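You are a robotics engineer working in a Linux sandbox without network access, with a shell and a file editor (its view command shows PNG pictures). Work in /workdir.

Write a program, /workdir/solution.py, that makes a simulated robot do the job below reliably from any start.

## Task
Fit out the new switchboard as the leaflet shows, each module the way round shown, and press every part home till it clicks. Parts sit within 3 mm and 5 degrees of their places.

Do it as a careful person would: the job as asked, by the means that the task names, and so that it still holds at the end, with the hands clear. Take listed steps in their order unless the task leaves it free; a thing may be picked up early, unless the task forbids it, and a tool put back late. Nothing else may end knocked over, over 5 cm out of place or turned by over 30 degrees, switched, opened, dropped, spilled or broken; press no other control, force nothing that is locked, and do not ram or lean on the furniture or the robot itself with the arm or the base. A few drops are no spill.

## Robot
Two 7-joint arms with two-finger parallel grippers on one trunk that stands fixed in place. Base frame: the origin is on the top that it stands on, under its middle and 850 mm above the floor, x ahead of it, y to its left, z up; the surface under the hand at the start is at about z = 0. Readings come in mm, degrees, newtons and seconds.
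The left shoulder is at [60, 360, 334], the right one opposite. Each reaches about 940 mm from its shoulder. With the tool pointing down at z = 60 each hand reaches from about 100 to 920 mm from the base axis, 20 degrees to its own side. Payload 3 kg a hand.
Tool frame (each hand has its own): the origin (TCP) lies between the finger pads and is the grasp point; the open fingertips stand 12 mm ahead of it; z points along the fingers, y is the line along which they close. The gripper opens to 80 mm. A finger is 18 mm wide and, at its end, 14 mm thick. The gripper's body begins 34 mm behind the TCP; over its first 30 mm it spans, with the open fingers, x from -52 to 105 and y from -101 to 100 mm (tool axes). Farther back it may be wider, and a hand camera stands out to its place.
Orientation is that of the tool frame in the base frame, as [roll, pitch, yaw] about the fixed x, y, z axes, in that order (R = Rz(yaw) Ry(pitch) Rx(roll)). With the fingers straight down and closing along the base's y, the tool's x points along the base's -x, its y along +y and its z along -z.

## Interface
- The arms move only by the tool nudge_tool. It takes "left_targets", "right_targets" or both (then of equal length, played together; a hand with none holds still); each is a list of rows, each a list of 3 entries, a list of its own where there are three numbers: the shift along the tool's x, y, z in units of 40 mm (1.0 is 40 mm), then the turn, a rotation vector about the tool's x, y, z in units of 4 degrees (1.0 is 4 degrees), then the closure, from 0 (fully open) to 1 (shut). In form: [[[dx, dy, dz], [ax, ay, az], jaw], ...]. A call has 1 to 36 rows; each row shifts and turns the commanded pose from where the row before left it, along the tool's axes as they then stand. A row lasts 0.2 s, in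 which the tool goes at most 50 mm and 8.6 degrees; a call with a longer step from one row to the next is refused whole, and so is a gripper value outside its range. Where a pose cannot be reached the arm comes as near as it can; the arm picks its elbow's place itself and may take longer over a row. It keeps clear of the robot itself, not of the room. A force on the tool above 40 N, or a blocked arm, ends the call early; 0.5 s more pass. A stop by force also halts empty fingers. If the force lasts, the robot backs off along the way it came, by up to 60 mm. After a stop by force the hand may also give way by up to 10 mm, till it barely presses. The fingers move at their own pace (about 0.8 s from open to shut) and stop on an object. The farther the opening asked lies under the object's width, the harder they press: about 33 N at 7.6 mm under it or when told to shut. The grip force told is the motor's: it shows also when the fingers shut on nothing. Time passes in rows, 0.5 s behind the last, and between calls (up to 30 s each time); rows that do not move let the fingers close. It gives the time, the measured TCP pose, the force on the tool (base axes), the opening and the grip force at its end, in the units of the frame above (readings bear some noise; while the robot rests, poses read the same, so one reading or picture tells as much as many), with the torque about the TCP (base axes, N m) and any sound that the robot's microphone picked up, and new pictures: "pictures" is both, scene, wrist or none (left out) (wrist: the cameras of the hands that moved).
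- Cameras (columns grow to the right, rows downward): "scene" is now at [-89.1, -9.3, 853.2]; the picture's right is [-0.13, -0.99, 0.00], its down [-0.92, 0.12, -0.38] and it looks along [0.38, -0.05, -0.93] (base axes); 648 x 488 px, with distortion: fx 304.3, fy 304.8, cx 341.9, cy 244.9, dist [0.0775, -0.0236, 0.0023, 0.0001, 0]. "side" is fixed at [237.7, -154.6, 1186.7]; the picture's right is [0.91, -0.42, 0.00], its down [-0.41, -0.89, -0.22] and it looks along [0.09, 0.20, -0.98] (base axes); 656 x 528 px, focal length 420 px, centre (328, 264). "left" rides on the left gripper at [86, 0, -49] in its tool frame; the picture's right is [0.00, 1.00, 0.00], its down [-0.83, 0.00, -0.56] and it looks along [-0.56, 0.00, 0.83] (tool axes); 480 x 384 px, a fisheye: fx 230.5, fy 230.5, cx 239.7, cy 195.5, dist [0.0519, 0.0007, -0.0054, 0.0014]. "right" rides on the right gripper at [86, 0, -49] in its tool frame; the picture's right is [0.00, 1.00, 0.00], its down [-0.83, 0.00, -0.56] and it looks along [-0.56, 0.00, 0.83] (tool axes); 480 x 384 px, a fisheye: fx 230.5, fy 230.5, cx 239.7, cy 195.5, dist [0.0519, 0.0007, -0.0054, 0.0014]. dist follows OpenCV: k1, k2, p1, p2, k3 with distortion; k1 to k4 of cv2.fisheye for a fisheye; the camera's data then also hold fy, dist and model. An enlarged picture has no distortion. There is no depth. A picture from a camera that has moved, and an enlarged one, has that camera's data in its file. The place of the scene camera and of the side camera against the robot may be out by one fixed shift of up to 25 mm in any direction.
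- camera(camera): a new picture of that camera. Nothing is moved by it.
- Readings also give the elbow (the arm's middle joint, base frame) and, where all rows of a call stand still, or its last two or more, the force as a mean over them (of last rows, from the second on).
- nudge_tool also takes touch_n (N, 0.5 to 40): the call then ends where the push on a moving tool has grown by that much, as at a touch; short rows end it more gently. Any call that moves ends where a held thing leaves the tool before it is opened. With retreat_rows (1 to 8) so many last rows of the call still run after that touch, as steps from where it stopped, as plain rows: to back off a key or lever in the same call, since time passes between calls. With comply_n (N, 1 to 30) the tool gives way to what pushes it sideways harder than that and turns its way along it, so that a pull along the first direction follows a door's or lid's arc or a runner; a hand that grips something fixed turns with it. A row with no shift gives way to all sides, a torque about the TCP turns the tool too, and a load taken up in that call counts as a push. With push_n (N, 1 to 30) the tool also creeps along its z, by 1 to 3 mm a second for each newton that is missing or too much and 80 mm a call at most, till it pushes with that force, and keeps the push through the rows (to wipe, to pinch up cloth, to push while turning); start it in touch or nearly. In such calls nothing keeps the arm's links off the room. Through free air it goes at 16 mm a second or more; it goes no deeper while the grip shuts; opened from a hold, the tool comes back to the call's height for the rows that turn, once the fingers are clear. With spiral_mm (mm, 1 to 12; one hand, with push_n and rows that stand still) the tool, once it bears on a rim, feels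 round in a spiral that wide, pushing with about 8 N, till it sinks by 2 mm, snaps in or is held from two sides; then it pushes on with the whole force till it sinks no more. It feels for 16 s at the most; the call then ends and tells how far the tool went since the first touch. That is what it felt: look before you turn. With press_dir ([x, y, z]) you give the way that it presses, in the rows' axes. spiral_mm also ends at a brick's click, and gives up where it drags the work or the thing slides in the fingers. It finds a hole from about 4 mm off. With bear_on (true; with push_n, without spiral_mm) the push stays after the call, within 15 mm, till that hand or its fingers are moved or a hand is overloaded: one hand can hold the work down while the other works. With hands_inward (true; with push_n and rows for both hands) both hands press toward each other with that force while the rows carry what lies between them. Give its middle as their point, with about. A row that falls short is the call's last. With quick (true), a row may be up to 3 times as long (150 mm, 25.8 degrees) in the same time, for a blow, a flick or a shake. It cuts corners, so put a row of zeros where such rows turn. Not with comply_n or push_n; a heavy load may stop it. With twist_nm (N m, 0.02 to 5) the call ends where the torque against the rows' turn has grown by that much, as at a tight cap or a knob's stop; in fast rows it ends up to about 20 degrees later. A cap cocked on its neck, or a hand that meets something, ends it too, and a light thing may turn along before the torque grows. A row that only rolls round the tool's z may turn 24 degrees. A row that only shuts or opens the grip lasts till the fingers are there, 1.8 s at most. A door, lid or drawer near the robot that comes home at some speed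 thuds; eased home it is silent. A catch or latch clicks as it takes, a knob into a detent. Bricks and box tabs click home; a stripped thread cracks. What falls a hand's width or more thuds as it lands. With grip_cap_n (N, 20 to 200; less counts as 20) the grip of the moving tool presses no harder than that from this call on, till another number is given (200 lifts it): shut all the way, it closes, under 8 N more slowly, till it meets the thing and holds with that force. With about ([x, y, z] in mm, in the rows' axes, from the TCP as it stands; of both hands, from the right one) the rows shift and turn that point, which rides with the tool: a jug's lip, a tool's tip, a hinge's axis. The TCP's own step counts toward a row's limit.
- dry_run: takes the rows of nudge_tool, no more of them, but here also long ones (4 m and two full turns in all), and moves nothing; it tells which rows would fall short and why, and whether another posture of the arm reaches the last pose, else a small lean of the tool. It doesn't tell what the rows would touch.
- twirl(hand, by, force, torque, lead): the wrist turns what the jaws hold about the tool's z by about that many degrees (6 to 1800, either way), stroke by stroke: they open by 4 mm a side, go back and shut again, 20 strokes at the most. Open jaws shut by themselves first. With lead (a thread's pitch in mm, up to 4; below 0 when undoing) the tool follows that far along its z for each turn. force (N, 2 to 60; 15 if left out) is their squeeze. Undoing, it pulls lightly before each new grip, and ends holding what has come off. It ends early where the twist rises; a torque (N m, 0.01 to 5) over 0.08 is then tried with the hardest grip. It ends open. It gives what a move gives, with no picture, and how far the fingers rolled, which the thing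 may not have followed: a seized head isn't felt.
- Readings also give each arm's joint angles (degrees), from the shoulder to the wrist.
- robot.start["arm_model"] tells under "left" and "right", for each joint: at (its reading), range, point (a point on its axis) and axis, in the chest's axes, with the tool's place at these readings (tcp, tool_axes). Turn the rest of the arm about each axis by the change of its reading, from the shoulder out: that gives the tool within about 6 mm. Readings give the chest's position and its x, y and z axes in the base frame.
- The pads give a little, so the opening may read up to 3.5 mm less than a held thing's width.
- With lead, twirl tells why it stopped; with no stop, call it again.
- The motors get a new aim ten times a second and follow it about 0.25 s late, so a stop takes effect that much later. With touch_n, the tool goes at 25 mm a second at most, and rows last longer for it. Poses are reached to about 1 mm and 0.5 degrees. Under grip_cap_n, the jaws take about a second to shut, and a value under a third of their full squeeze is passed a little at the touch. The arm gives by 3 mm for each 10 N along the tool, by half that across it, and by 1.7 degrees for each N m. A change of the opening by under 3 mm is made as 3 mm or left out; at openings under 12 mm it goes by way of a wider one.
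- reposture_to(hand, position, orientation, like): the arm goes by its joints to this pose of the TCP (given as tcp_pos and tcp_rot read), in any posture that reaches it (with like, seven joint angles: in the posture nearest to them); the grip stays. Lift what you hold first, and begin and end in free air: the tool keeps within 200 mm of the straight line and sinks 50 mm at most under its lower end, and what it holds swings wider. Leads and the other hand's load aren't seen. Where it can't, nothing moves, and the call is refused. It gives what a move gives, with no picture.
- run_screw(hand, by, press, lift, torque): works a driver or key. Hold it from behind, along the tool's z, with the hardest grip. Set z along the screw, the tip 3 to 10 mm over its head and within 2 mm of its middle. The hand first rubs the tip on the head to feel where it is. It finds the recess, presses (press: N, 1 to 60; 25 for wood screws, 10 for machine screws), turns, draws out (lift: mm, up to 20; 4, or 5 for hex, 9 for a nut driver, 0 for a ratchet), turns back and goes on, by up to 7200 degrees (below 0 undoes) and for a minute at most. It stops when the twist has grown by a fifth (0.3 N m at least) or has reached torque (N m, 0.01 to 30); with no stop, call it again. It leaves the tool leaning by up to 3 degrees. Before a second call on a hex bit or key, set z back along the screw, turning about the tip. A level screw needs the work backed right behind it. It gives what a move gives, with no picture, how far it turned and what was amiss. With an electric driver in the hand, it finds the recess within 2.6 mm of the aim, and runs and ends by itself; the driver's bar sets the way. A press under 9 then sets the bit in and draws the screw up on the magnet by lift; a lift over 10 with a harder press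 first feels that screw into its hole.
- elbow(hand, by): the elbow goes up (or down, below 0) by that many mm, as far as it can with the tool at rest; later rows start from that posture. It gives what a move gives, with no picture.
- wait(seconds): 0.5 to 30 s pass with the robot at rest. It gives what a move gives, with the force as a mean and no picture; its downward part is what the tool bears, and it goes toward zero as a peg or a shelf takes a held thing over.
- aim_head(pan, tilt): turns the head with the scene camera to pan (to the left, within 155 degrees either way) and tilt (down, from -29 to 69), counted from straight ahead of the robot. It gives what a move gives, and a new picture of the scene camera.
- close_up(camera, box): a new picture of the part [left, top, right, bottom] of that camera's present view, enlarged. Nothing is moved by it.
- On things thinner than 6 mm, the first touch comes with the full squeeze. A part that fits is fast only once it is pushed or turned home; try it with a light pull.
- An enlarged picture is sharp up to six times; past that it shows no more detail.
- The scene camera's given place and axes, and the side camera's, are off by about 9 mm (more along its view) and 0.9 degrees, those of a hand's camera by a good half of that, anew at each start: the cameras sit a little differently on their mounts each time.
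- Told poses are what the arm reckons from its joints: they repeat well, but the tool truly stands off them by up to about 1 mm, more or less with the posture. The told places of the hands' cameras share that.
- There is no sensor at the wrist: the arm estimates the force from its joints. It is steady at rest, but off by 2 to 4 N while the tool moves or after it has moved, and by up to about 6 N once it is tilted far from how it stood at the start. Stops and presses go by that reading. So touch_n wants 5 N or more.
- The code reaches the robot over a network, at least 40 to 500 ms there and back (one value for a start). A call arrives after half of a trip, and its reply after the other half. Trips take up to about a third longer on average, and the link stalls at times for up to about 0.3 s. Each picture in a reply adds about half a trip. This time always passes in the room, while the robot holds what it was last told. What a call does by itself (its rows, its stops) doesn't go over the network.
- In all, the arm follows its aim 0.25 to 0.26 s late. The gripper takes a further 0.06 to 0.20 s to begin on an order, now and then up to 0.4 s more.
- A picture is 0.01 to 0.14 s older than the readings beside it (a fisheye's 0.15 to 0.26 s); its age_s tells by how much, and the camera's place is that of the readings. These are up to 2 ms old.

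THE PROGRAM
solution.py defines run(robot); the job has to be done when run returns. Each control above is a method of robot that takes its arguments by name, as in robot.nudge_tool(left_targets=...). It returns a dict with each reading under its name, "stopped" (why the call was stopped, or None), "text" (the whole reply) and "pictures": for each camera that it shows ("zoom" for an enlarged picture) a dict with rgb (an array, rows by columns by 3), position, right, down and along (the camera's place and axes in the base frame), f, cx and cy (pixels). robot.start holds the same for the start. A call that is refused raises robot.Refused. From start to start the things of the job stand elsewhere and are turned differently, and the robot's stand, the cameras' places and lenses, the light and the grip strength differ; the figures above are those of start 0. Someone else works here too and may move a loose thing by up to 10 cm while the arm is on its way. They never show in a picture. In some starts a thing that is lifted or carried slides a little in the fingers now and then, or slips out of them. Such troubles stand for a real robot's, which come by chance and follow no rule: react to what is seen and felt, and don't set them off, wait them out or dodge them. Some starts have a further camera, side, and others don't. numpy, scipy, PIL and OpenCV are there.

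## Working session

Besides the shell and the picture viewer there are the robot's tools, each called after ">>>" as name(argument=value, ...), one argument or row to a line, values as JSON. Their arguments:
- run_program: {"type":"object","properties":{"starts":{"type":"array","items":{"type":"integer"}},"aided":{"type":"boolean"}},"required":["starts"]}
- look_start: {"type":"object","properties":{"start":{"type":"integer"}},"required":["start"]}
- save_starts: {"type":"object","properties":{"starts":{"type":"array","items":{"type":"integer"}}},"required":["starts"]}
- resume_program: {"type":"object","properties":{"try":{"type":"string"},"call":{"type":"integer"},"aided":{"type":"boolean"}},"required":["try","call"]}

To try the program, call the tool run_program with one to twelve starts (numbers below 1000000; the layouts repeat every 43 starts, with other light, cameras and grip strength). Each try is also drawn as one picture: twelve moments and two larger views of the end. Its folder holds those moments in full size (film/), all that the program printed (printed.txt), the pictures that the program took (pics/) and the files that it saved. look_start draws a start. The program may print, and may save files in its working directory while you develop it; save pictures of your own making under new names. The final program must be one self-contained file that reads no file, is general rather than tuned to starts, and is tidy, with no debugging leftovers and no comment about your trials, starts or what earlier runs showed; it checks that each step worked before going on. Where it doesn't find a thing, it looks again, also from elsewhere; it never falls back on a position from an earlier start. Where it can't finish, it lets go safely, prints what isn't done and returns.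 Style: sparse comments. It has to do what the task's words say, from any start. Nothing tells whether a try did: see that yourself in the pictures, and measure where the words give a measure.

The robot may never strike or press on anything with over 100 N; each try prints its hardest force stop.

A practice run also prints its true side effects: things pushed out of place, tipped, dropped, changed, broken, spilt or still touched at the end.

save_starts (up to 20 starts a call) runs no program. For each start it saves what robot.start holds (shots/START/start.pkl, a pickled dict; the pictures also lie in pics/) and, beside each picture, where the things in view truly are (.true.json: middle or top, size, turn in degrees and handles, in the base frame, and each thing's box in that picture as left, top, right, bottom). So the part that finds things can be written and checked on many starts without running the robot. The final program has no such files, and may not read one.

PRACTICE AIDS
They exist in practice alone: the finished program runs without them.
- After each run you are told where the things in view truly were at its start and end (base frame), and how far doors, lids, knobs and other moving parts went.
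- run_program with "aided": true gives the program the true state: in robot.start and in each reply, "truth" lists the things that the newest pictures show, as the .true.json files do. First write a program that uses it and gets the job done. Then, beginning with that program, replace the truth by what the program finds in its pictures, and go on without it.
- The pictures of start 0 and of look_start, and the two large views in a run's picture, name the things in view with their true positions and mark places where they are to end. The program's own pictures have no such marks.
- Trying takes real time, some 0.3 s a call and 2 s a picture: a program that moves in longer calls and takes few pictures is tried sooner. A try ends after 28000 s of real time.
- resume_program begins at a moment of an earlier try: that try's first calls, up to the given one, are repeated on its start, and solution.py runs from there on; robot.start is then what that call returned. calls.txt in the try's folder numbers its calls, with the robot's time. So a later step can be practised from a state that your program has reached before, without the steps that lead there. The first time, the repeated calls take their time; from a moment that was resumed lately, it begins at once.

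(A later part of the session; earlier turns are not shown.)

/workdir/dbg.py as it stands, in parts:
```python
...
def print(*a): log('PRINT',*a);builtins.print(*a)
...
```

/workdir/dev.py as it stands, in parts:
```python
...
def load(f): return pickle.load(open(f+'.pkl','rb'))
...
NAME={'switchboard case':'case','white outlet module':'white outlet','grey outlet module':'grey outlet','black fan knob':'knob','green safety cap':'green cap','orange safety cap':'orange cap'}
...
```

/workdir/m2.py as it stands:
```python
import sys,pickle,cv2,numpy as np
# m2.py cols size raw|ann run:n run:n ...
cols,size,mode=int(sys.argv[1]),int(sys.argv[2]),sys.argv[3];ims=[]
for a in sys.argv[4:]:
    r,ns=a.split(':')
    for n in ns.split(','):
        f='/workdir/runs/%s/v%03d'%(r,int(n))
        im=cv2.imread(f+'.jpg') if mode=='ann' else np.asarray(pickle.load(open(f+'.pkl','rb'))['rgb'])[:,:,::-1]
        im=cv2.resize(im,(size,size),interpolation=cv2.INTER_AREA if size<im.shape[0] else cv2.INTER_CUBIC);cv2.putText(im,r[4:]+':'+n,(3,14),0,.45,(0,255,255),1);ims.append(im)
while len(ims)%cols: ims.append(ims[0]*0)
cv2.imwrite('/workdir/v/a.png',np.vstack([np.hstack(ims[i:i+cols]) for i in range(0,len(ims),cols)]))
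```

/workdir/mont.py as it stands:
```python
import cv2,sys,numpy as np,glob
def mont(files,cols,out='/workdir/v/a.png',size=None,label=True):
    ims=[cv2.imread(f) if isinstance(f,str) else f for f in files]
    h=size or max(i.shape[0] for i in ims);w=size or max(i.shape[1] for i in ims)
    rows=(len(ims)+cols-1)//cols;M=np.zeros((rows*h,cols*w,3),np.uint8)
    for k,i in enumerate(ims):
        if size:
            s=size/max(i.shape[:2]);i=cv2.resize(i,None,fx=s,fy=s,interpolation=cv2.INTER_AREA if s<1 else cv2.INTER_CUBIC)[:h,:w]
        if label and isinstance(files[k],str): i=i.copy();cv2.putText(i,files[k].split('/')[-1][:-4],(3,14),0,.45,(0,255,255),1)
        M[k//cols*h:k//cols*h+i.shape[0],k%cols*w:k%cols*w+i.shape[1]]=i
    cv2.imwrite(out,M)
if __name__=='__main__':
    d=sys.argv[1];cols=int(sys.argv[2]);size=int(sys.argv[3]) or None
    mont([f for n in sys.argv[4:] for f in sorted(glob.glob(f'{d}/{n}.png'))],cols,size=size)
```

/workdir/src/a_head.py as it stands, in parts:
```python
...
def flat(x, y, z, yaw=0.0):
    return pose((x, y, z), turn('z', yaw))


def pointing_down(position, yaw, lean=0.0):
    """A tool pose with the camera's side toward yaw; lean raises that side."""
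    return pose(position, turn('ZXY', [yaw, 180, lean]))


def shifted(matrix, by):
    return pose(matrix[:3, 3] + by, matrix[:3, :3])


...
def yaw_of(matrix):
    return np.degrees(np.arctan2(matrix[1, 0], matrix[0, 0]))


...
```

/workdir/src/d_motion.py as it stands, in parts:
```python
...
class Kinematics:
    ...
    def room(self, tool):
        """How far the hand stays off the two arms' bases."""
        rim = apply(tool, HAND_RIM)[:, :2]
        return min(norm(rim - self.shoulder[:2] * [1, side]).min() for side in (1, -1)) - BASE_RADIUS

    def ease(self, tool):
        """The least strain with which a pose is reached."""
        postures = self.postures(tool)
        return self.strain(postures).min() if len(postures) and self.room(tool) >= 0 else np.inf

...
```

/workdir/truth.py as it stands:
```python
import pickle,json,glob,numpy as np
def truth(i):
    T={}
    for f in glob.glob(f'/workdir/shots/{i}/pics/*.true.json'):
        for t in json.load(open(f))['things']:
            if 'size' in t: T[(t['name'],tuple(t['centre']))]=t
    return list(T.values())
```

>>> run_program(
  starts=[6,10,0,3,8,14,15,16],
)

```text
start 6: the program ran to its end; ended at 937 s after 689 calls; force stops 0; side effects: none; picture: runs/024_start6/film.png
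truly, at the start (base frame, mm): switchboard case middle [230.0, -60.0, 18.0], turned 133.0 degrees; black rocker middle [239.0, 341.0, 23.0], turned -92.0 degrees; black rocker middle [243.0, 421.0, 23.0], turned -92.0 degrees; blue bell push middle [234.0, 221.0, 23.0], turned -92.0 degrees; blank module middle [238.0, 301.0, 21.0], turned -92.0 degrees; fan regulator middle [313.0, 318.0, 25.0], turned -92.0 degrees; white outlet module middle [309.0, 238.0, 21.0], turned -92.0 degrees; black rocker middle [236.0, 261.0, 23.0], turned -92.0 degrees; red lamp rocker middle [241.0, 381.0, 23.0], turned -92.0 degrees; grey outlet module middle [316.0, 398.0, 21.0], turned -92.0 degrees; black fan knob middle [379.0, 315.0, 12.0], turned -92.0 degrees; green safety cap middle [382.0, 395.0, 17.0], turned -92.0 degrees; cover plate middle [306.0, -393.0, 20.0], turned -87.0 degrees; orange safety cap middle [375.0, 235.0, 17.0], turned -92.0 degrees; ceiling light switch middle [638.0, 374.0, 265.0], turned to 7.0 degrees (shut -7.0, open 7.0); sink light switch middle [638.0, 350.0, 268.0], turned to -7.0 degrees (shut -7.0, open 7.0)
truly, at the end (base frame, mm): switchboard case middle [230.0, -63.0, 18.0], turned 133.0 degrees; black rocker middle [261.0, -49.0, 31.0], turned 134.0 degrees; black rocker middle [230.0, -110.0, 31.0], turned 134.0 degrees; blue bell push middle [214.0, -93.0, 31.0], turned 134.0 degrees; blank module middle [200.0, -76.0, 29.0], turned 133.0 degrees; fan regulator middle [176.0, -52.0, 33.0], turned 133.0 degrees; white outlet module middle [284.0, -74.0, 29.0], turned 133.0 degrees; black rocker middle [245.0, -126.0, 32.0], turned 134.0 degrees; red lamp rocker middle [245.0, -33.0, 31.0], turned 134.0 degrees; grey outlet module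 middle [222.0, -8.0, 29.0], turned 133.0 degrees; black fan knob middle [176.0, -52.0, 53.0], turned 133.0 degrees; green safety cap middle [284.0, -74.0, 50.0], turned 134.0 degrees; cover plate middle [230.0, -63.0, 40.0], turned 133.0 degrees; orange safety cap middle [222.0, -8.0, 50.0], turned 133.0 degrees; kettle lid middle [435.0, -759.0, 185.0], turned to -0.0 degrees (shut 0.0, open 80.0); ceiling light switch middle [638.0, 374.0, 265.0], turned to 7.0 degrees (shut -7.0, open 7.0)
truly, parts that move: ceiling light switch turns from -7 (shut) to 7 (open) degrees: 7 at the start, 7 to 7 on the way, 7 at the end; sink light switch turns from -7 (shut) to 7 (open) degrees: -7 at the start, -7 to -7 on the way, -7 at the end; right socket switch turns from -7 (shut) to 7 (open) degrees: -7 at the start, -7 to -7 on the way, -7 at the end; kettle lid turns from 0 (shut) to 80 (open) degrees: -0 at the start, -0 to -0 on the way, -0 at the end
install: the right arm finds no way to [198. -31.  75.]
Every part has clicked home.

start 10: the program ran to its end; ended at 1066 s after 751 calls; force stops 8, the hardest at 61 N; side effects: none; picture: runs/024_start10/film.png
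truly, at the start (base frame, mm): switchboard case middle [253.0, 13.0, 18.0], turned 146.0 degrees; black rocker middle [233.0, 347.0, 23.0], turned -91.0 degrees; black rocker middle [234.0, 427.0, 23.0], turned -91.0 degrees; blue bell push middle [232.0, 227.0, 23.0], turned -91.0 degrees; blank module middle [232.0, 307.0, 21.0], turned -91.0 degrees; fan regulator middle [307.0, 327.0, 25.0], turned -91.0 degrees; white outlet module middle [306.0, 247.0, 21.0], turned -91.0 degrees; black rocker middle [232.0, 267.0, 23.0], turned -91.0 degrees; red lamp rocker middle [233.0, 387.0, 23.0], turned -91.0 degrees; grey outlet module middle [307.0, 407.0, 21.0], turned -91.0 degrees; black fan knob middle [373.0, 326.0, 12.0], turned -91.0 degrees; green safety cap middle [373.0, 406.0, 17.0], turned -91.0 degrees; cover plate middle [283.0, -383.0, 20.0], turned -82.0 degrees; orange safety cap middle [372.0, 246.0, 17.0], turned -91.0 degrees; sink light switch middle [638.0, 350.0, 268.0], turned to -7.0 degrees (shut -7.0, open 7.0); ceiling light switch middle [638.0, 374.0, 265.0], turned to 7.0 degrees (shut -7.0, open 7.0)
truly, at the end (base frame, mm): switchboard case middle [254.0, 12.0, 18.0], turned 145.0 degrees; black rocker middle [281.0, 32.0, 31.0], turned 146.0 degrees; black rocker middle [282.0, -46.0, 31.0], turned 146.0 degrees; blue bell push middle [245.0, -21.0, 31.0], turned 145.0 degrees; blank module middle [226.0, -8.0, 29.0], turned 145.0 degrees; fan regulator middle [199.0, 12.0, 33.0], turned 146.0 degrees; white outlet module middle [309.0, 13.0, 29.0], turned 146.0 degrees; black rocker middle [263.0, -33.0, 31.0], turned 145.0 degrees; red lamp rocker middle [262.0, 45.0, 31.0], turned 145.0 degrees; grey outlet module middle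 [235.0, 64.0, 29.0], turned 145.0 degrees; black fan knob middle [373.0, 326.0, 12.0], turned -91.0 degrees; green safety cap middle [373.0, 406.0, 17.0], turned -91.0 degrees; cover plate middle [249.0, 15.0, 48.0], turned 145.0 degrees; orange safety cap middle [372.0, 246.0, 17.0], turned -91.0 degrees; kettle lid middle [421.0, -710.0, 185.0], turned to -0.0 degrees (shut 0.0, open 80.0); ceiling light switch middle [638.0, 374.0, 265.0], turned to 7.0 degrees (shut -7.0, open 7.0)
truly, parts that move: sink light switch turns from -7 (shut) to 7 (open) degrees: -7 at the start, -7 to -7 on the way, -7 at the end; ceiling light switch turns from -7 (shut) to 7 (open) degrees: 7 at the start, 7 to 7 on the way, 7 at the end; right socket switch turns from -7 (shut) to 7 (open) degrees: -7 at the start, -7 to -7 on the way, -7 at the end; kettle lid turns from 0 (shut) to 80 (open) degrees: -0 at the start, -0 to -0 on the way, -0 at the end; kettle switch turns from 0 (shut) to 12 (open) degrees: -0 at the start, -0 to -0 on the way, -0 at the end
install: the fingers met something beside the cover plate
install: the fingers met something beside the cover plate
install: the cover plate has not clicked home
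install: the cover plate has shifted in the fingers
install: the fingers met something beside the cover plate
install: the fingers met something beside the cover plate
install: the cover plate has not clicked home
Not fitted: cover plate, knob, green cap, orange cap

start 0: the program ran to its end; ended at 1134 s after 698 calls; force stops 0; side effects: none; picture: runs/024_start0/film.png
truly, at the start (base frame, mm): switchboard case middle [229.0, -115.0, 18.0], turned -139.0 degrees; black rocker middle [239.0, 285.0, 23.0], turned -90.0 degrees; black rocker middle [239.0, 365.0, 23.0], turned -90.0 degrees; blue bell push middle [239.0, 165.0, 23.0], turned -90.0 degrees; blank module middle [239.0, 245.0, 21.0], turned -90.0 degrees; fan regulator middle [313.0, 265.0, 25.0], turned -90.0 degrees; white outlet module middle [313.0, 185.0, 21.0], turned -90.0 degrees; black rocker middle [239.0, 205.0, 23.0], turned -90.0 degrees; red lamp rocker middle [239.0, 325.0, 23.0], turned -90.0 degrees; grey outlet module middle [313.0, 345.0, 21.0], turned -90.0 degrees; black fan knob middle [379.0, 265.0, 12.0], turned -90.0 degrees; green safety cap middle [379.0, 345.0, 17.0], turned -90.0 degrees; cover plate middle [298.0, -448.0, 20.0], turned -95.0 degrees; orange safety cap middle [379.0, 185.0, 17.0], turned -90.0 degrees; right socket switch middle [638.0, 244.0, 211.0], turned to -7.0 degrees (shut -7.0, open 7.0); sink light switch middle [638.0, 300.0, 268.0], turned to -7.0 degrees (shut -7.0, open 7.0)
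truly, at the end (base frame, mm): switchboard case middle [232.0, -120.0, 18.0], turned -139.0 degrees; black rocker middle [220.0, -89.0, 31.0], turned -139.0 degrees; black rocker middle [279.0, -122.0, 31.0], turned -139.0 degrees; blue bell push middle [262.0, -137.0, 31.0], turned -139.0 degrees; blank module middle [245.0, -152.0, 29.0], turned -139.0 degrees; fan regulator middle [219.0, -174.0, 33.0], turned -139.0 degrees; white outlet module middle [245.0, -66.0, 29.0], turned -139.0 degrees; black rocker middle [296.0, -108.0, 31.0], turned -139.0 degrees; red lamp rocker middle [203.0, -104.0, 31.0], turned -139.0 degrees; grey outlet module middle [177.0, -125.0, 29.0], turned -139.0 degrees; black fan knob middle [219.0, -174.0, 53.0], turned -140.0 degrees; green safety cap middle [245.0, -66.0, 50.0], turned -139.0 degrees; cover plate middle [232.0, -120.0, 40.0], turned -139.0 degrees; orange safety cap middle [177.0, -125.0, 50.0], turned -139.0 degrees; kettle lid middle [416.0, -766.0, 185.0], turned to -0.0 degrees (shut 0.0, open 80.0); ceiling light switch middle [638.0, 324.0, 265.0], turned to 7.0 degrees (shut -7.0, open 7.0)
truly, parts that move: right socket switch turns from -7 (shut) to 7 (open) degrees: -7 at the start, -7 to -7 on the way, -7 at the end; sink light switch turns from -7 (shut) to 7 (open) degrees: -7 at the start, -7 to -7 on the way, -7 at the end; left socket switch turns from -7 (shut) to 7 (open) degrees: -7 at the start, -7 to -7 on the way, -7 at the end; kettle lid turns from 0 (shut) to 80 (open) degrees: -0 at the start, -0 to -0 on the way, -0 at the end; ceiling light switch turns from -7 (shut) to 7 (open) degrees: 7 at the start, 7 to 7 on the way, 7 at the end
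Every part has clicked home.

start 3: the program ran to its end; ended at 946 s after 636 calls; force stops 0; side effects: none; picture: runs/024_start3/film.png
truly, at the start (base frame, mm): switchboard case middle [260.0, 10.0, 18.0], turned 20.0 degrees; black rocker middle [239.0, 335.0, 23.0], turned -90.0 degrees; black rocker middle [239.0, 415.0, 23.0], turned -90.0 degrees; blue bell push middle [239.0, 215.0, 23.0], turned -90.0 degrees; blank module middle [239.0, 295.0, 21.0], turned -90.0 degrees; fan regulator middle [313.0, 315.0, 25.0], turned -90.0 degrees; white outlet module middle [313.0, 235.0, 21.0], turned -90.0 degrees; black rocker middle [239.0, 255.0, 23.0], turned -90.0 degrees; red lamp rocker middle [239.0, 375.0, 23.0], turned -90.0 degrees; grey outlet module middle [313.0, 395.0, 21.0], turned -90.0 degrees; black fan knob middle [379.0, 315.0, 12.0], turned -90.0 degrees; green safety cap middle [379.0, 395.0, 17.0], turned -90.0 degrees; cover plate middle [289.0, -334.0, 20.0], turned -80.0 degrees; orange safety cap middle [379.0, 235.0, 17.0], turned -90.0 degrees; switchboard leaflet middle [549.0, -33.0, 133.0], turned -90.0 degrees; ceiling light switch middle [638.0, 374.0, 265.0], turned to 7.0 degrees (shut -7.0, open 7.0)
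truly, at the end (base frame, mm): switchboard case middle [259.0, 10.0, 18.0], turned 20.0 degrees; black rocker middle [259.0, -24.0, 31.0], turned 20.0 degrees; black rocker middle [216.0, 29.0, 31.0], turned 20.0 degrees; blue bell push middle [237.0, 36.0, 31.0], turned 20.0 degrees; blank module middle [258.0, 45.0, 29.0], turned 20.0 degrees; fan regulator middle [290.0, 56.0, 33.0], turned 20.0 degrees; white outlet module middle [228.0, -35.0, 29.0], turned 20.0 degrees; black rocker middle [195.0, 21.0, 31.0], turned 20.0 degrees; red lamp rocker middle [280.0, -16.0, 31.0], turned 20.0 degrees; grey outlet module middle [312.0, -4.0, 29.0], turned 20.0 degrees; black fan knob middle [290.0, 56.0, 53.0], turned 39.0 degrees; green safety cap middle [228.0, -35.0, 50.0], turned 20.0 degrees; cover plate middle [259.0, 10.0, 40.0], turned 20.0 degrees; orange safety cap middle [312.0, -4.0, 50.0], turned 21.0 degrees; kettle lid middle [465.0, -732.0, 185.0], turned to -0.0 degrees (shut 0.0, open 80.0); ceiling light switch middle [638.0, 374.0, 265.0], turned to 7.0 degrees (shut -7.0, open 7.0)
truly, parts that move: ceiling light switch turns from -7 (shut) to 7 (open) degrees: 7 at the start, 7 to 7 on the way, 7 at the end; sink light switch turns from -7 (shut) to 7 (open) degrees: -7 at the start, -7 to -7 on the way, -7 at the end; right socket switch turns from -7 (shut) to 7 (open) degrees: -7 at the start, -7 to -7 on the way, -7 at the end; kettle lid turns from 0 (shut) to 80 (open) degrees: -0 at the start, -0 to -0 on the way, -0 at the end
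Every part has clicked home.

start 8: the program ran to its end; ended at 1241 s after 729 calls; force stops 0; side effects: none; picture: runs/024_start8/film.png
truly, at the start (base frame, mm): switchboard case middle [221.0, -140.0, 18.0], turned 10.0 degrees; black rocker middle [239.0, 335.0, 23.0], turned -90.0 degrees; black rocker middle [239.0, 415.0, 23.0], turned -90.0 degrees; blue bell push middle [239.0, 215.0, 23.0], turned -90.0 degrees; blank module middle [239.0, 295.0, 21.0], turned -90.0 degrees; fan regulator middle [313.0, 315.0, 25.0], turned -90.0 degrees; white outlet module middle [313.0, 235.0, 21.0], turned -90.0 degrees; black rocker middle [239.0, 255.0, 23.0], turned -90.0 degrees; red lamp rocker middle [239.0, 375.0, 23.0], turned -90.0 degrees; grey outlet module middle [313.0, 395.0, 21.0], turned -90.0 degrees; black fan knob middle [379.0, 315.0, 12.0], turned -90.0 degrees; green safety cap middle [379.0, 395.0, 17.0], turned -90.0 degrees; cover plate middle [314.0, -394.0, 20.0], turned -90.0 degrees; orange safety cap middle [379.0, 235.0, 17.0], turned -90.0 degrees; sink light switch middle [638.0, 350.0, 268.0], turned to -7.0 degrees (shut -7.0, open 7.0); ceiling light switch middle [638.0, 374.0, 265.0], turned to 7.0 degrees (shut -7.0, open 7.0)
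truly, at the end (base frame, mm): switchboard case middle [221.0, -140.0, 18.0], turned 9.0 degrees; black rocker middle [215.0, -173.0, 31.0], turned 9.0 degrees; black rocker middle [182.0, -114.0, 31.0], turned 9.0 degrees; blue bell push middle [205.0, -110.0, 31.0], turned 9.0 degrees; blank module middle [227.0, -106.0, 29.0], turned 10.0 degrees; fan regulator middle [260.0, -101.0, 33.0], turned 9.0 degrees; white outlet module middle [182.0, -179.0, 29.0], turned 9.0 degrees; black rocker middle [160.0, -118.0, 31.0], turned 9.0 degrees; red lamp rocker middle [237.0, -170.0, 31.0], turned 10.0 degrees; grey outlet module middle [271.0, -164.0, 29.0], turned 10.0 degrees; black fan knob middle [260.0, -101.0, 53.0], turned 9.0 degrees; green safety cap middle [182.0, -179.0, 50.0], turned 9.0 degrees; cover plate middle [221.0, -140.0, 40.0], turned 9.0 degrees; orange safety cap middle [271.0, -164.0, 50.0], turned 9.0 degrees; ceiling light switch middle [638.0, 374.0, 265.0], turned to 7.0 degrees (shut -7.0, open 7.0); kettle lid middle [465.0, -762.0, 185.0], turned to -0.0 degrees (shut 0.0, open 80.0)
truly, parts that move: sink light switch turns from -7 (shut) to 7 (open) degrees: -7 at the start, -7 to -7 on the way, -7 at the end; ceiling light switch turns from -7 (shut) to 7 (open) degrees: 7 at the start, 7 to 7 on the way, 7 at the end; right socket switch turns from -7 (shut) to 7 (open) degrees: -7 at the start, -7 to -7 on the way, -7 at the end; kettle lid turns from 0 (shut) to 80 (open) degrees: -0 at the start, -0 to -0 on the way, -0 at the end; left socket switch turns from -7 (shut) to 7 (open) degrees: -7 at the start, -7 to -7 on the way, -7 at the end
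Every part has clicked home.

start 14: the program ran to its end; ended at 920 s after 653 calls; force stops 0; side effects: none; picture: runs/024_start14/film.png
truly, at the start (base frame, mm): switchboard case middle [270.0, -81.0, 18.0], turned 90.0 degrees; black rocker middle [235.0, 329.0, 23.0], turned -91.0 degrees; black rocker middle [236.0, 409.0, 23.0], turned -91.0 degrees; blue bell push middle [233.0, 209.0, 23.0], turned -91.0 degrees; blank module middle [234.0, 289.0, 21.0], turned -91.0 degrees; fan regulator middle [308.0, 307.0, 25.0], turned -91.0 degrees; white outlet module middle [307.0, 227.0, 21.0], turned -91.0 degrees; black rocker middle [233.0, 249.0, 23.0], turned -91.0 degrees; red lamp rocker middle [235.0, 369.0, 23.0], turned -91.0 degrees; grey outlet module middle [310.0, 387.0, 21.0], turned -91.0 degrees; black fan knob middle [374.0, 306.0, 12.0], turned -91.0 degrees; green safety cap middle [376.0, 386.0, 17.0], turned -91.0 degrees; cover plate middle [275.0, -387.0, 20.0], turned -93.0 degrees; orange safety cap middle [373.0, 226.0, 17.0], turned -91.0 degrees; sink light switch middle [638.0, 350.0, 268.0], turned to -7.0 degrees (shut -7.0, open 7.0); ceiling light switch middle [638.0, 374.0, 265.0], turned to 7.0 degrees (shut -7.0, open 7.0)
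truly, at the end (base frame, mm): switchboard case middle [270.0, -84.0, 18.0], turned 90.0 degrees; black rocker middle [302.0, -95.0, 31.0], turned 90.0 degrees; black rocker middle [237.0, -117.0, 31.0], turned 90.0 degrees; blue bell push middle [237.0, -95.0, 31.0], turned 90.0 degrees; blank module middle [238.0, -72.0, 29.0], turned 89.0 degrees; fan regulator middle [238.0, -39.0, 33.0], turned 89.0 degrees; white outlet module middle [301.0, -129.0, 29.0], turned 90.0 degrees; black rocker middle [237.0, -140.0, 31.0], turned 90.0 degrees; red lamp rocker middle [302.0, -73.0, 31.0], turned 89.0 degrees; grey outlet module middle [302.0, -39.0, 29.0], turned 90.0 degrees; black fan knob middle [238.0, -39.0, 53.0], turned 90.0 degrees; green safety cap middle [301.0, -129.0, 50.0], turned 90.0 degrees; cover plate middle [270.0, -84.0, 40.0], turned 89.0 degrees; orange safety cap middle [302.0, -39.0, 50.0], turned 90.0 degrees; ceiling light switch middle [638.0, 374.0, 265.0], turned to 7.0 degrees (shut -7.0, open 7.0); kettle lid middle [450.0, -766.0, 185.0], turned to -0.0 degrees (shut 0.0, open 80.0)
truly, parts that move: sink light switch turns from -7 (shut) to 7 (open) degrees: -7 at the start, -7 to -7 on the way, -7 at the end; ceiling light switch turns from -7 (shut) to 7 (open) degrees: 7 at the start, 7 to 7 on the way, 7 at the end; right socket switch turns from -7 (shut) to 7 (open) degrees: -7 at the start, -7 to -7 on the way, -7 at the end; kettle lid turns from 0 (shut) to 80 (open) degrees: -0 at the start, -0 to -0 on the way, -0 at the end
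Every part has clicked home.

start 15: the program ran to its end; ended at 1037 s after 693 calls; force stops 0; side effects: none; picture: runs/024_start15/film.png
truly, at the start (base frame, mm): switchboard case middle [303.0, -53.0, 18.0], turned -102.0 degrees; black rocker middle [229.0, 279.0, 23.0], turned -89.0 degrees; black rocker middle [227.0, 359.0, 23.0], turned -89.0 degrees; blue bell push middle [231.0, 159.0, 23.0], turned -89.0 degrees; blank module middle [229.0, 239.0, 21.0], turned -89.0 degrees; fan regulator middle [303.0, 260.0, 25.0], turned -89.0 degrees; white outlet module middle [304.0, 180.0, 21.0], turned -89.0 degrees; black rocker middle [230.0, 199.0, 23.0], turned -89.0 degrees; red lamp rocker middle [228.0, 319.0, 23.0], turned -89.0 degrees; grey outlet module middle [302.0, 340.0, 21.0], turned -89.0 degrees; black fan knob middle [369.0, 262.0, 12.0], turned -89.0 degrees; green safety cap middle [368.0, 342.0, 17.0], turned -89.0 degrees; cover plate middle [300.0, -381.0, 20.0], turned -90.0 degrees; orange safety cap middle [370.0, 182.0, 17.0], turned -89.0 degrees; ceiling light switch middle [638.0, 324.0, 265.0], turned to 7.0 degrees (shut -7.0, open 7.0); sink light switch middle [638.0, 300.0, 268.0], turned to -7.0 degrees (shut -7.0, open 7.0)
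truly, at the end (base frame, mm): switchboard case middle [306.0, -56.0, 18.0], turned -102.0 degrees; black rocker middle [278.0, -39.0, 31.0], turned -102.0 degrees; black rocker middle [345.0, -30.0, 31.0], turned -102.0 degrees; blue bell push middle [340.0, -52.0, 31.0], turned -102.0 degrees; blank module middle [335.0, -74.0, 29.0], turned -102.0 degrees; fan regulator middle [328.0, -107.0, 33.0], turned -102.0 degrees; white outlet module middle [284.0, -6.0, 29.0], turned -102.0 degrees; black rocker middle [350.0, -8.0, 31.0], turned -102.0 degrees; red lamp rocker middle [273.0, -61.0, 31.0], turned -102.0 degrees; grey outlet module middle [266.0, -94.0, 29.0], turned -102.0 degrees; black fan knob middle [328.0, -107.0, 53.0], turned -84.0 degrees; green safety cap middle [284.0, -6.0, 50.0], turned -102.0 degrees; cover plate middle [306.0, -56.0, 40.0], turned -102.0 degrees; orange safety cap middle [266.0, -94.0, 50.0], turned -102.0 degrees; kettle lid middle [430.0, -771.0, 185.0], turned to -0.0 degrees (shut 0.0, open 80.0); ceiling light switch middle [638.0, 324.0, 265.0], turned to 7.0 degrees (shut -7.0, open 7.0)
truly, parts that move: ceiling light switch turns from -7 (shut) to 7 (open) degrees: 7 at the start, 7 to 7 on the way, 7 at the end; sink light switch turns from -7 (shut) to 7 (open) degrees: -7 at the start, -7 to -7 on the way, -7 at the end; right socket switch turns from -7 (shut) to 7 (open) degrees: -7 at the start, -7 to -7 on the way, -7 at the end; left socket switch turns from -7 (shut) to 7 (open) degrees: -7 at the start, -7 to -7 on the way, -7 at the end; kettle lid turns from 0 (shut) to 80 (open) degrees: -0 at the start, -0 to -0 on the way, -0 at the end
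Every part has clicked home.

start 16: the program ran to its end; ended at 883 s after 642 calls; force stops 0; side effects: none; picture: runs/024_start16/film.png
truly, at the start (base frame, mm): switchboard case middle [235.0, 20.0, 18.0], turned 119.0 degrees; black rocker middle [237.0, 376.0, 23.0], turned -87.0 degrees; black rocker middle [234.0, 456.0, 23.0], turned -87.0 degrees; blue bell push middle [242.0, 256.0, 23.0], turned -87.0 degrees; blank module middle [239.0, 336.0, 21.0], turned -87.0 degrees; fan regulator middle [326.0, 348.0, 25.0], turned 5.0 degrees; white outlet module middle [315.0, 280.0, 21.0], turned -87.0 degrees; black rocker middle [241.0, 296.0, 23.0], turned -87.0 degrees; red lamp rocker middle [235.0, 416.0, 23.0], turned -87.0 degrees; grey outlet module middle [308.0, 439.0, 21.0], turned -87.0 degrees; black fan knob middle [378.0, 362.0, 12.0], turned -87.0 degrees; green safety cap middle [374.0, 442.0, 17.0], turned -87.0 degrees; cover plate middle [349.0, -352.0, 20.0], turned -100.0 degrees; orange safety cap middle [381.0, 283.0, 17.0], turned -87.0 degrees; ceiling light switch middle [638.0, 424.0, 265.0], turned to 7.0 degrees (shut -7.0, open 7.0); sink light switch middle [638.0, 400.0, 268.0], turned to -7.0 degrees (shut -7.0, open 7.0)
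truly, at the end (base frame, mm): switchboard case middle [236.0, 17.0, 18.0], turned 119.0 degrees; black rocker middle [270.0, 23.0, 31.0], turned 120.0 degrees; black rocker middle [235.0, -48.0, 31.0], turned 119.0 degrees; blue bell push middle [213.0, -8.0, 31.0], turned 119.0 degrees; blank module middle [202.0, 11.0, 29.0], turned 119.0 degrees; fan regulator middle [186.0, 41.0, 33.0], turned 119.0 degrees; white outlet module middle [286.0, -6.0, 29.0], turned 119.0 degrees; black rocker middle [224.0, -28.0, 31.0], turned 119.0 degrees; red lamp rocker middle [258.0, 43.0, 31.0], turned 119.0 degrees; grey outlet module middle [242.0, 72.0, 29.0], turned 119.0 degrees; black fan knob middle [186.0, 41.0, 53.0], turned 120.0 degrees; green safety cap middle [286.0, -6.0, 50.0], turned 119.0 degrees; cover plate middle [236.0, 17.0, 40.0], turned 119.0 degrees; orange safety cap middle [242.0, 72.0, 50.0], turned 119.0 degrees; kettle lid middle [445.0, -704.0, 185.0], turned to -0.0 degrees (shut 0.0, open 80.0); ceiling light switch middle [638.0, 424.0, 265.0], turned to 7.0 degrees (shut -7.0, open 7.0)
truly, parts that move: ceiling light switch turns from -7 (shut) to 7 (open) degrees: 7 at the start, 7 to 7 on the way, 7 at the end; sink light switch turns from -7 (shut) to 7 (open) degrees: -7 at the start, -7 to -7 on the way, -7 at the end; right socket switch turns from -7 (shut) to 7 (open) degrees: -7 at the start, -7 to -7 on the way, -7 at the end; left socket switch turns from -7 (shut) to 7 (open) degrees: -7 at the start, -7 to -7 on the way, -7 at the end; kettle lid turns from 0 (shut) to 80 (open) degrees: -0 at the start, -0 to -0 on the way, -0 at the end; kettle switch turns from 0 (shut) to 12 (open) degrees: -0 at the start, -0 to -0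 on the way, -0 at the end
Every part has clicked home.
```

```bash
cd /workdir; sed -n '/===== cover/,$p' runs/024_start10/log.txt | cut -c1-230 | head -70; grep calib runs/024_start10/log.txt
```

```text
===== cover plate t 660.5 call 441
[v036] [v037] [v038] calib [  2.81   1.6   12.33   0.37  -0.13  -0.12 251.98   9.57 145.26] [0.55, 0.6, 0.56] 0.3527891299766337
[v039] [v040] close cover plate [ 283.31 -382.43   16.  ] 97.5 sup 0.88 ev 84 cost 73 hold 180
  lower end [-0.07  0.04 -0.3 ] [ 0.  -0.8  0.7]
  gripped 16.6 37.1
REFUSED [ -7.  -8.  -0. 166. 161.  -7. -86.] [ 289. -427.  116.]
REFUSED [ -3.  -9.   2. 168. 147.  -7. -66.] [ 289. -427.  116.]
REFUSED [-22.  -1.  92. 161.   7.   3. -82.] [215.  35. 137.]
  -- over t 779.2 call 505
[v041] held [-0.15 -0.03  1.97  0.3  -3.18  0.27] 0.8 0.8
case [0.48 0.4  0.03] 0.62
  lower end [ 0.02 -0.    0.52] [0.3 0.5 2.7]
  reached 6.0 of 5.5
  -- placed t 787.0 call 511
[v042] inspect [ 0.41  0.07  7.56 -0.    0.66  0.2 ] 0.41
case [-0.32 -0.03 -0.03] 0.58
  lower end [-0.13  0.17 10.69] [-0.6  0.3  1.9]
  press 8.7/2 8.6/4 8.5/10 8.4/14 8.3/20 8.2/23 8.1/25 8.0/32 7.9/35 NO CLICK
  lower end [-0.03 -0.33 10.49] [ 0.8 -0.2  1. ]
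  press 8.5/1 8.5/4 8.4/10 8.3/13 8.2/16 8.1/22 8.0/25 7.9/30 7.9/34 NO CLICK
  lower end [-0.55 -0.29  7.31] [-0.1  0.8  0.2]
PRINT install: the fingers met something beside the cover plate
  -- placed t 826.2 call 547
[v043] inspect [ 1.87 -0.28 -0.65 -0.54  0.06 -0.37] 0.39
case [ 0.04 -0.8   0.01] 0.55
  lower end [ 0.04  0.29 10.69] [-0.1 -0.8  1.5]
  press 8.7/2 8.6/6 8.5/10 8.4/12 8.3/20 8.2/22 8.0/25 7.9/32 7.8/35 NO CLICK
  lower end [ 0.04 -0.21 10.59] [-0.2  0.4  0.3]
  press 8.6/1 8.5/3 8.4/9 8.3/13 8.2/19 8.1/21 7.9/28 7.9/31 NO CLICK
  lower end [-0.33 -0.79  7.71] [-0.2  1.1  0.3]
PRINT install: the fingers met something beside the cover plate
  -- placed t 865.3 call 582
[v044] inspect [ 2.8  -0.48  8.18  2.05  2.58 -0.36] 0.79
case [-0.13 -0.58  0.07] 0.56
  lower end [-0.4   0.09 10.49] [-0.5 -1.   0.7]
  press 8.5/0 8.4/3 8.3/9 8.2/12 8.1/18 7.9/22 7.7/28 7.6/31 NO CLICK
  lower end [ 0.   -0.41 10.69] [-1.3 -0.3  1.9]
  press 8.7/2 8.6/9 8.5/11 8.4/14 8.3/20 8.2/24 8.1/26 8.0/33 7.9/36 NO CLICK
  lower end [ 0.29  0.01 -0.39] [-1.8  0.5 -0.3]
  gripped 16.6 36.2
PRINT install: the cover plate has not clicked home
  -- over t 907.0 call 618
[v045] held [-0.07  0.1   0.86 -0.81  2.59  0.07] 0.49 0.49
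  lower end [-0.11  0.47  1.1 ] [-0.8 -0.3  3.4]
PRINT install: the cover plate has shifted in the fingers
  -- placed t 919.4 call 627
[v046] inspect [-2.9  -0.03  7.4  -0.07 -0.14 -0.12] 0.38
case [ 0.13 -0.29 -0.12] 0.56
  lower end [ 0.15  0.17 10.89] [-1.4 -1.   0.5]
  press 8.9/1 8.8/3 8.7/9 8.6/12 8.3/18 8.2/20 8.1/23 8.0/29 7.9/32 7.8/35 NO CLICK
  lower end [-0.25  0.27 10.89] [-1.3  0.1  1.9]
  press 8.9/2 8.8/5 8.7/11 8.6/14 8.6/17 8.4/23 8.4/26 8.0/33 7.9/36 NO CLICK
  lower end [-0.79 -0.81  7.31] [-0.7 -0.2  2.2]
PRINT install: the fingers met something beside the cover plate
  -- placed t 960.0 call 664
[v047] inspect [ 3.59  0.1   7.99  2.07  2.58 -0.02] 0.77
case [-0.09 -0.45  0.04] 0.55
  lower end [-0.48 -0.04 10.69] [0.6 0.4 1. ]
  press 8.7/-0 8.6/5 8.5/8 8.4/11 8.3/17 8.3/20 8.1/25 7.8/28 7.7/34 NO CLICK
  lower end [ 0.02 -0.34 10.79] [-1.5 -0.9  0. ]
  press 8.8/-1 8.8/2 8.7/8 8.6/11 8.5/17 8.3/20 8.2/23 8.1/29 8.0/32 7.9/35 NO CLICK
  lower end [ 0.14 -0.94  7.41] [0.1 0.7 0.1]
PRINT install: the fingers met something beside the cover plate
  -- placed t 1000.0 call 701
[v048] inspect [ 2.   -0.41 -0.55 -0.33  0.42 -0.45] 0.38
case [ 0.14 -0.61  0.15] 0.54
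  lower end [-0.73 -0.71 10.59] [-0.7 -0.4  1.5]
  press 8.6/2 8.5/4 8.4/10 8.3/14 8.2/17 8.3/22 8.2/26 8.1/27 8.0/33 NO CLICK
  lower end [ 0.07  0.79 10.59] [-1.3  0.5  2.6]
  press 8.6/3 8.5/8 8.5/11 8.4/14 8.3/20 8.2/23 8.1/26 8.1/32 NO CLICK
[v002] [v003] [v004] calib [  3.86   0.23  19.59  -0.17  -0.13  -0.16 252.21  12.89 145.24] [0.79, 0.87, 0.85] 0.19868968990220992
[v036] [v037] [v038] calib [  2.81   1.6   12.33   0.37  -0.13  -0.12 251.98   9.57 145.26] [0.55, 0.6, 0.56] 0.3527891299766337
```

```bash
cd /workdir; python3 sm.py 024 | grep -v "held \[.* [89]\.[0-9]* " | grep -v "^   cover plate.*start10" | cut -c1-250 | awk '/start10/{s=1} /start14/{s=0} !s || /forces/'
```

```text
##### 024_start0 END calls 698
   orange cap 651 PRINT Every part has clicked home.
   forces 18 22 26 17 24 24 27 23 25 20 29 17 18 | held 0.70-0.82(14) case 0.64-0.81(27) close 0.65-0.87(14) insp 0.57-0.96(13) refused 11
   forces 20 18 16 16 18 17 18 20 4 35X 34X 35X 31X 31X 36X 35X 36X 34X 35X 33X 32X | held 0.49-0.87(12) case 0.54-0.80(26) close 0.73-0.92(10) insp 0.38-0.89(15) refused 8
##### 024_start14 END calls 653
   cover plate 429    ! 494 [265. -62.  82.] w 0.0 [] out of reach
   orange cap 613 PRINT Every part has clicked home.
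   forces 15 14 13 11 17 15 10 12 25 24 21 17 16 | held 0.73-0.89(15) case 0.61-0.86(28) close 0.67-0.91(13) insp 0.70-0.97(13) refused 4
##### 024_start15 END calls 693
   white outlet [v026] held [ 1.14  0.05  2.36  0.05 -3.29  0.02] 0.87 0.87
   green cap 592   reached 9.1 of -1
   green cap 592   reached 7.5 of -1
   green cap 592   reached 8.1 of -1
   green cap 592   reached 8.6 of -1
   green cap 592   reached 9.2 of -1
   orange cap 654 PRINT Every part has clicked home.
   forces 20 29 20 9 19 23 30 24 22 22 24 15 18 | held 0.77-0.90(19) case 0.65-0.85(32) close 0.73-0.88(13) insp 0.69-0.97(13) refused 5
##### 024_start16 END calls 642
   green cap 558   reached 8.9 of -1
   orange cap 603 PRINT Every part has clicked home.
   forces 16 23 22 11 20 20 12 14 17 22 25 15 21 | held 0.74-0.85(15) case 0.51-0.85(28) close 0.65-0.88(13) insp 0.60-0.92(13) refused 0
##### 024_start3 END calls 636
   orange cap 598 PRINT Every part has clicked home.
   forces 12 17 16 14 20 22 12 10 18 19 17 25 1 | held 0.68-0.91(14) case 0.63-0.85(27) close 0.67-0.85(13) insp 0.70-0.92(13) refused 3
##### 024_start6 END calls 689
   cover plate 468 PRINT install: the right arm finds no way to [198. -31.  75.]
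   orange cap 652 PRINT Every part has clicked home.
   forces 20 18 24 12 19 22 15 16 12 14 20 19 14 | held 0.72-0.88(15) case 0.54-0.77(28) close 0.74-0.85(14) insp 0.70-0.91(13) refused 19
##### 024_start8 END calls 729
   orange cap 685 PRINT Every part has clicked home.
   forces 14 12 17 10 18 21 11 12 27 15 26 20 16 | held 0.71-0.92(13) case 0.61-0.86(26) close 0.52-0.90(14) insp 0.63-0.91(13) refused 0
```

```bash
cd /workdir; python3 m2.py 3 640 ann 024_start10:41,42,44,45,47,48
```

```text
(no output)
```

View /workdir/v/a.png

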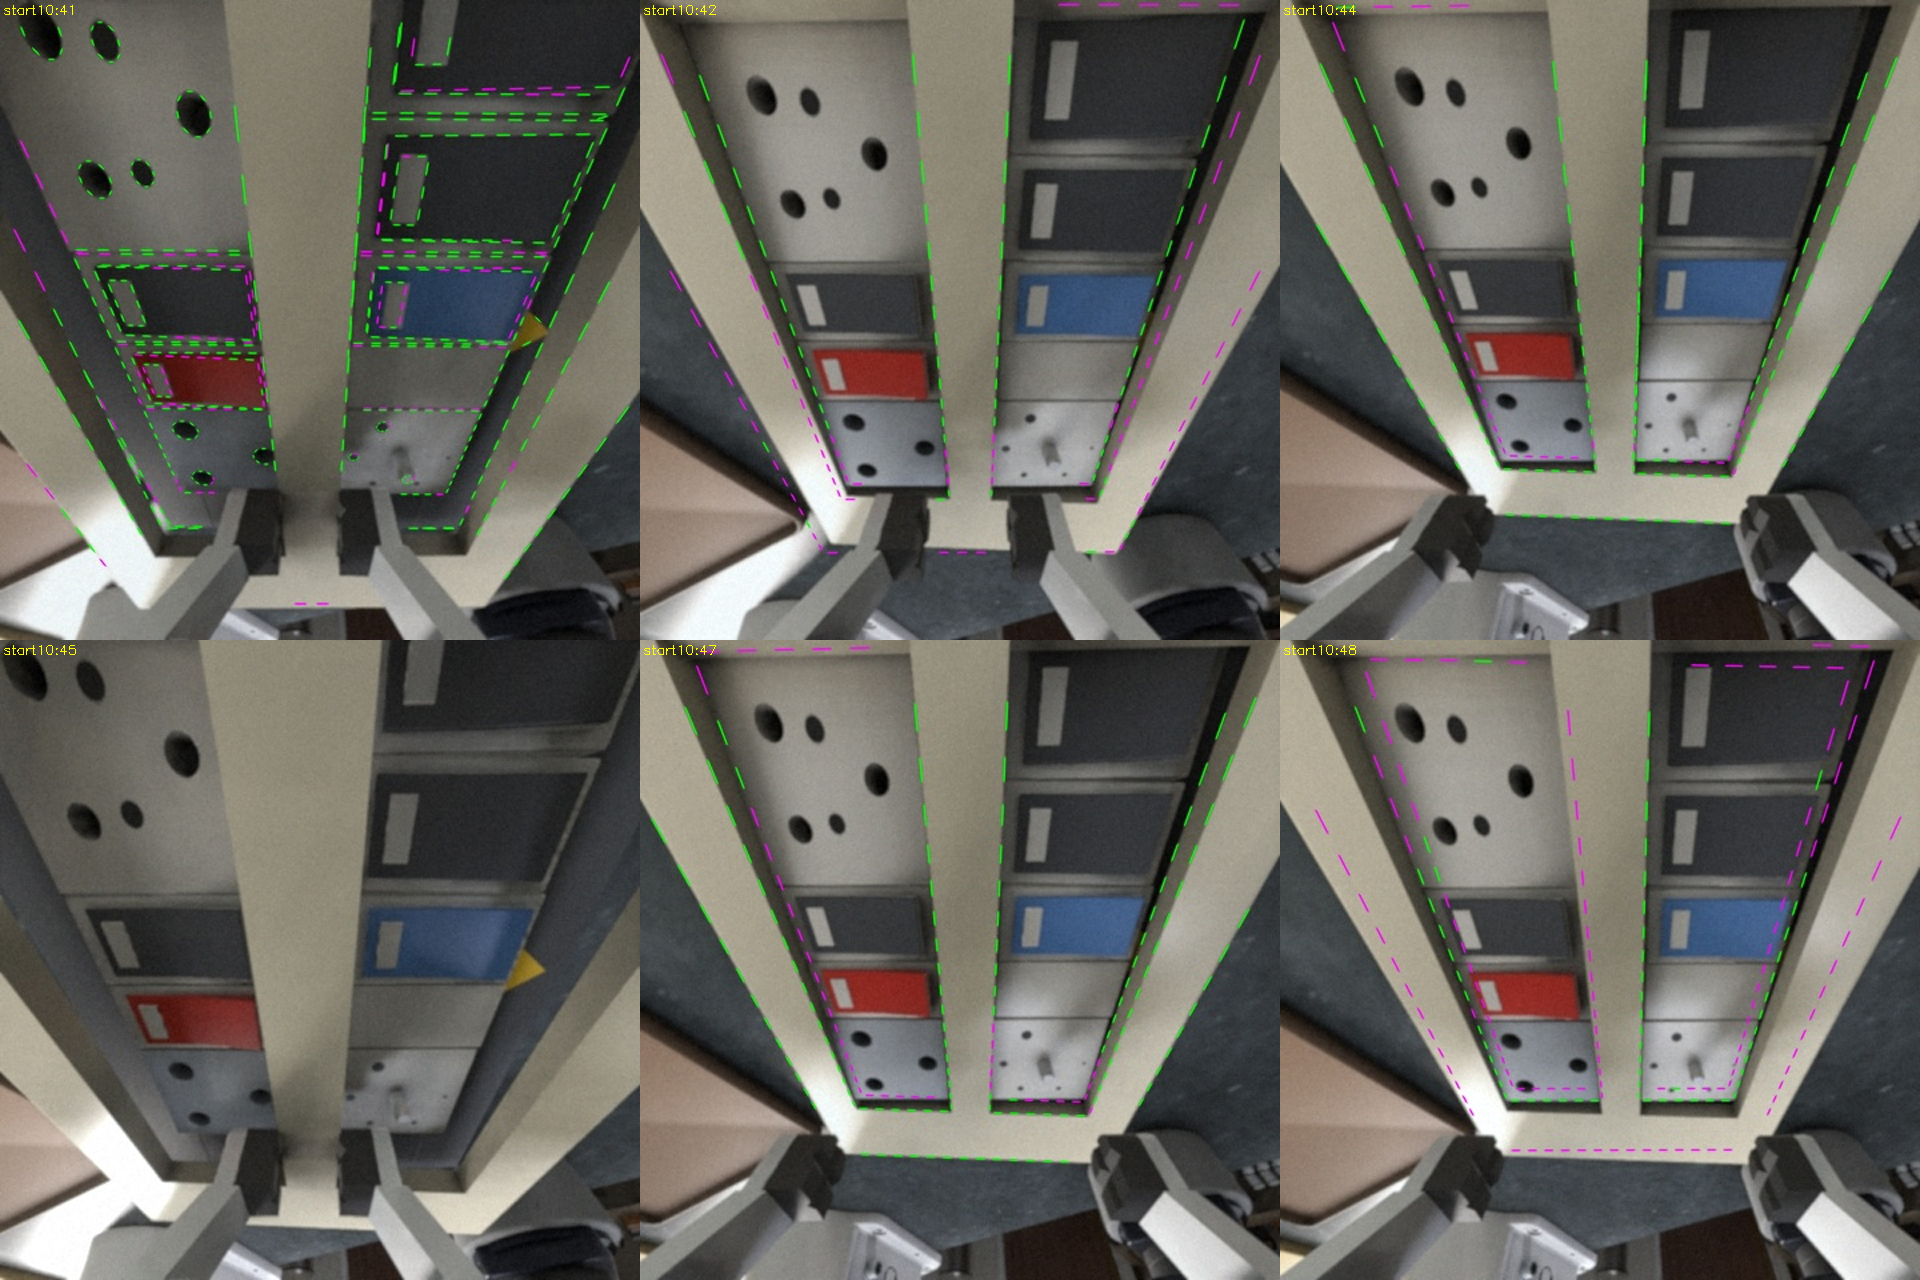

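```bash
cd /workdir; grep -H "close cover" runs/02[134]_*/log.txt | sed 's/runs.//;s/.log.txt:/ /' | awk '{print $1,$(NF-2),$NF}' | tr '\n' ';'; cat > t26.py <<'E'
from dev import *
from truth import truth
for f in ('d_motion','e_job'): exec(open(f'src/{f}.py').read())
for s in range(30):
    st=pickle.load(open(f'shots/{s}/start.pkl','rb'));K=Kinematics(st,'right')
    T={NAME.get(t['name'],t['name']):flat(*t['centre'][:2],t['foot_top_z'][0],t['yaw']) for t in truth(s)}
    C,P=T['case'],T['cover plate'];o=[]
    for sl,yaw in ((45,0),(45,180),(-45,180)):
        h=pointing_down((sl,0,15),yaw);t=P@h;u=C@flat(0,0,44)@h
        o.append('%5.0f %5.0f (%3.0f)'%(K.ease(t)+K.ease(shifted(t,(0,0,28))),K.ease(u),K.room(u)))
    print(s,C[:2,3],round(yaw_of(C)),P[:2,3],round(yaw_of(P)),*o,sep=' | ')
E
python3 t26.py
```

```text
021_start1 116 180;021_start2 605 180;021_start9 75 180;023_start11 173 180;023_start12 94 180;023_start13 146 0;023_start4 73 180;023_start5 103 180;023_start7 84 180;024_start0 114 180;024_start10 73 180;024_start14 90 180;024_start15 119 180;024_start16 89 180;024_start3 71 180;024_start6 107 180;024_start8 138 180;0 | [ 229. -115.] | -139 | [ 298. -448.] | -95 |    76    47 ( 34) |    76    47 (104) |    68    62 (190)
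1 | [271.   1.] | -18 | [ 252. -345.] | -82 |   392     3 (230) |   113     4 (230) |   inf     9 (203)
2 | [219.  32.] | -115 | [ 250. -337.] | -96 |   inf    20 (148) |   inf    23 (214) |   100     6 (147)
3 | [260.  10.] | 20 | [ 289. -334.] | -80 |   284     1 (212) |    69     1 (212) |    71    14 (196)
4 | [251.  -4.] | 33 | [ 273. -359.] | -69 |   148     2 (207) |    71     2 (207) |   110    31 (163)
5 | [262. -23.] | 77 | [ 347. -392.] | -92 |   101    21 (220) |   100     3 (212) |    93    49 (132)
6 | [230. -60.] | 133 | [ 306. -393.] | -87 |   137    51 (163) |    72    36 (163) |    68    74 (133)
7 | [226.  -3.] | 133 | [ 284. -330.] | -93 |   270    55 (139) |    78     6 (208) |    69    19 (179)
8 | [ 221. -140.] | 10 | [ 314. -394.] | -90 |    81    75 (139) |    74    75 (118) |    69    47 ( 59)
9 | [291. -50.] | 111 | [ 291. -358.] | -90 |   328    62 (198) |    70     6 (225) |    70    31 (168)
10 | [253.  13.] | 146 | [ 283. -383.] | -82 |   200    19 (153) |    69     3 (199) |    83     5 (215)
11 | [213. -80.] | -27 | [ 250. -392.] | -90 |   281    92 (123) |   102    92 (123) |   inf    90 (120)
12 | [244. -89.] | 69 | [ 299. -396.] | -88 |   210    33 (220) |    70    25 (145) |    69    59 ( 61)
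13 | [266. -26.] | -136 | [ 343. -394.] | -87 |   101    51 (126) |   101    51 (198) |    85     4 (226)
14 | [270. -81.] | 90 | [ 275. -387.] | -93 |   317    51 (223) |    76    15 (185) |    82    98 (133)
15 | [303. -53.] | -102 | [ 300. -381.] | -90 |   265    48 (146) |    69    61 (195) |    69    32 (265)
16 | [235.  20.] | 119 | [ 349. -352.] | -100 |    88   119 (107) |    88     2 (184) |   108    11 (200)
17 | [240. -10.] | 143 | [ 291. -350.] | -97 |   263    26 (167) |    73     8 (203) |    68    14 (187)
18 | [246. -85.] | 121 | [ 316. -387.] | -83 |    78    63 (161) |    78    45 (161) |    69    85 (115)
19 | [251.  46.] | 170 | [ 263. -269.] | -80 |   263     5 (151) |    85     2 (151) |    69     1 (220)
20 | [232. -27.] | 43 | [ 290. -383.] | -87 |   245     6 (210) |    68     5 (195) |    73    77 (117)
21 | [279. -99.] | 101 | [ 286. -393.] | -91 |   259    82 (191) |    69    25 (191) |    74    88 (123)
22 | [270.  21.] | -47 | [ 292. -380.] | -103 |   271     4 (222) |    72    18 (215) |    68    34 (129)
23 | [ 263. -100.] | -149 | [ 304. -400.] | -96 |   257    61 ( 77) |    70    61 (141) |    69    25 (222)
24 | [259. -47.] | -23 | [ 280. -403.] | -101 |   334    18 (180) |    73    19 (180) |    73    32 (164)
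25 | [254. -49.] | -51 | [ 300. -372.] | -89 |   272    44 (153) |    68    47 (153) |    68    40 (185)
26 | [272.  12.] | 149 | [ 264. -316.] | -71 |   306    13 (164) |    81     3 (209) |    96     3 (228)
27 | [ 289. -142.] | 54 | [ 301. -500.] | -85 |   115    40 (208) |   115    36 (132) |    69    52 ( 46)
28 | [252. -22.] | -16 | [ 273. -420.] | -81 |   124     9 (202) |    68     9 (202) |   100    21 (180)
29 | [285.  26.] | -22 | [ 264. -398.] | -86 |   203     1 (255) |    77     3 (235) |   inf     7 (175)
```

```bash
cd /workdir; sed -n '/===== cover/,/===== knob/p' runs/023_start13/log.txt | grep -E "held|inspect" | cut -c1-100; k=$(sed -n '/===== cover/,/===== knob/p' runs/023_start13/log.txt | grep -E "held" | sed 's/.*\[v0*\([0-9]*\)\] held.*/\1/' | head -1); python3 m2.py 2 800 ann 023_start13:$k,$((k+1))
```

```text
[v051] held [-0.08  0.3  -0.12  0.17  0.11 -0.15] 0.89 0.89
[v052] inspect [-0.46 -0.08  1.77  0.11  0.02  0.13] 0.69
[v053] inspect [-1.24 -0.76  0.92  0.25  0.08  0.15] 0.55
```

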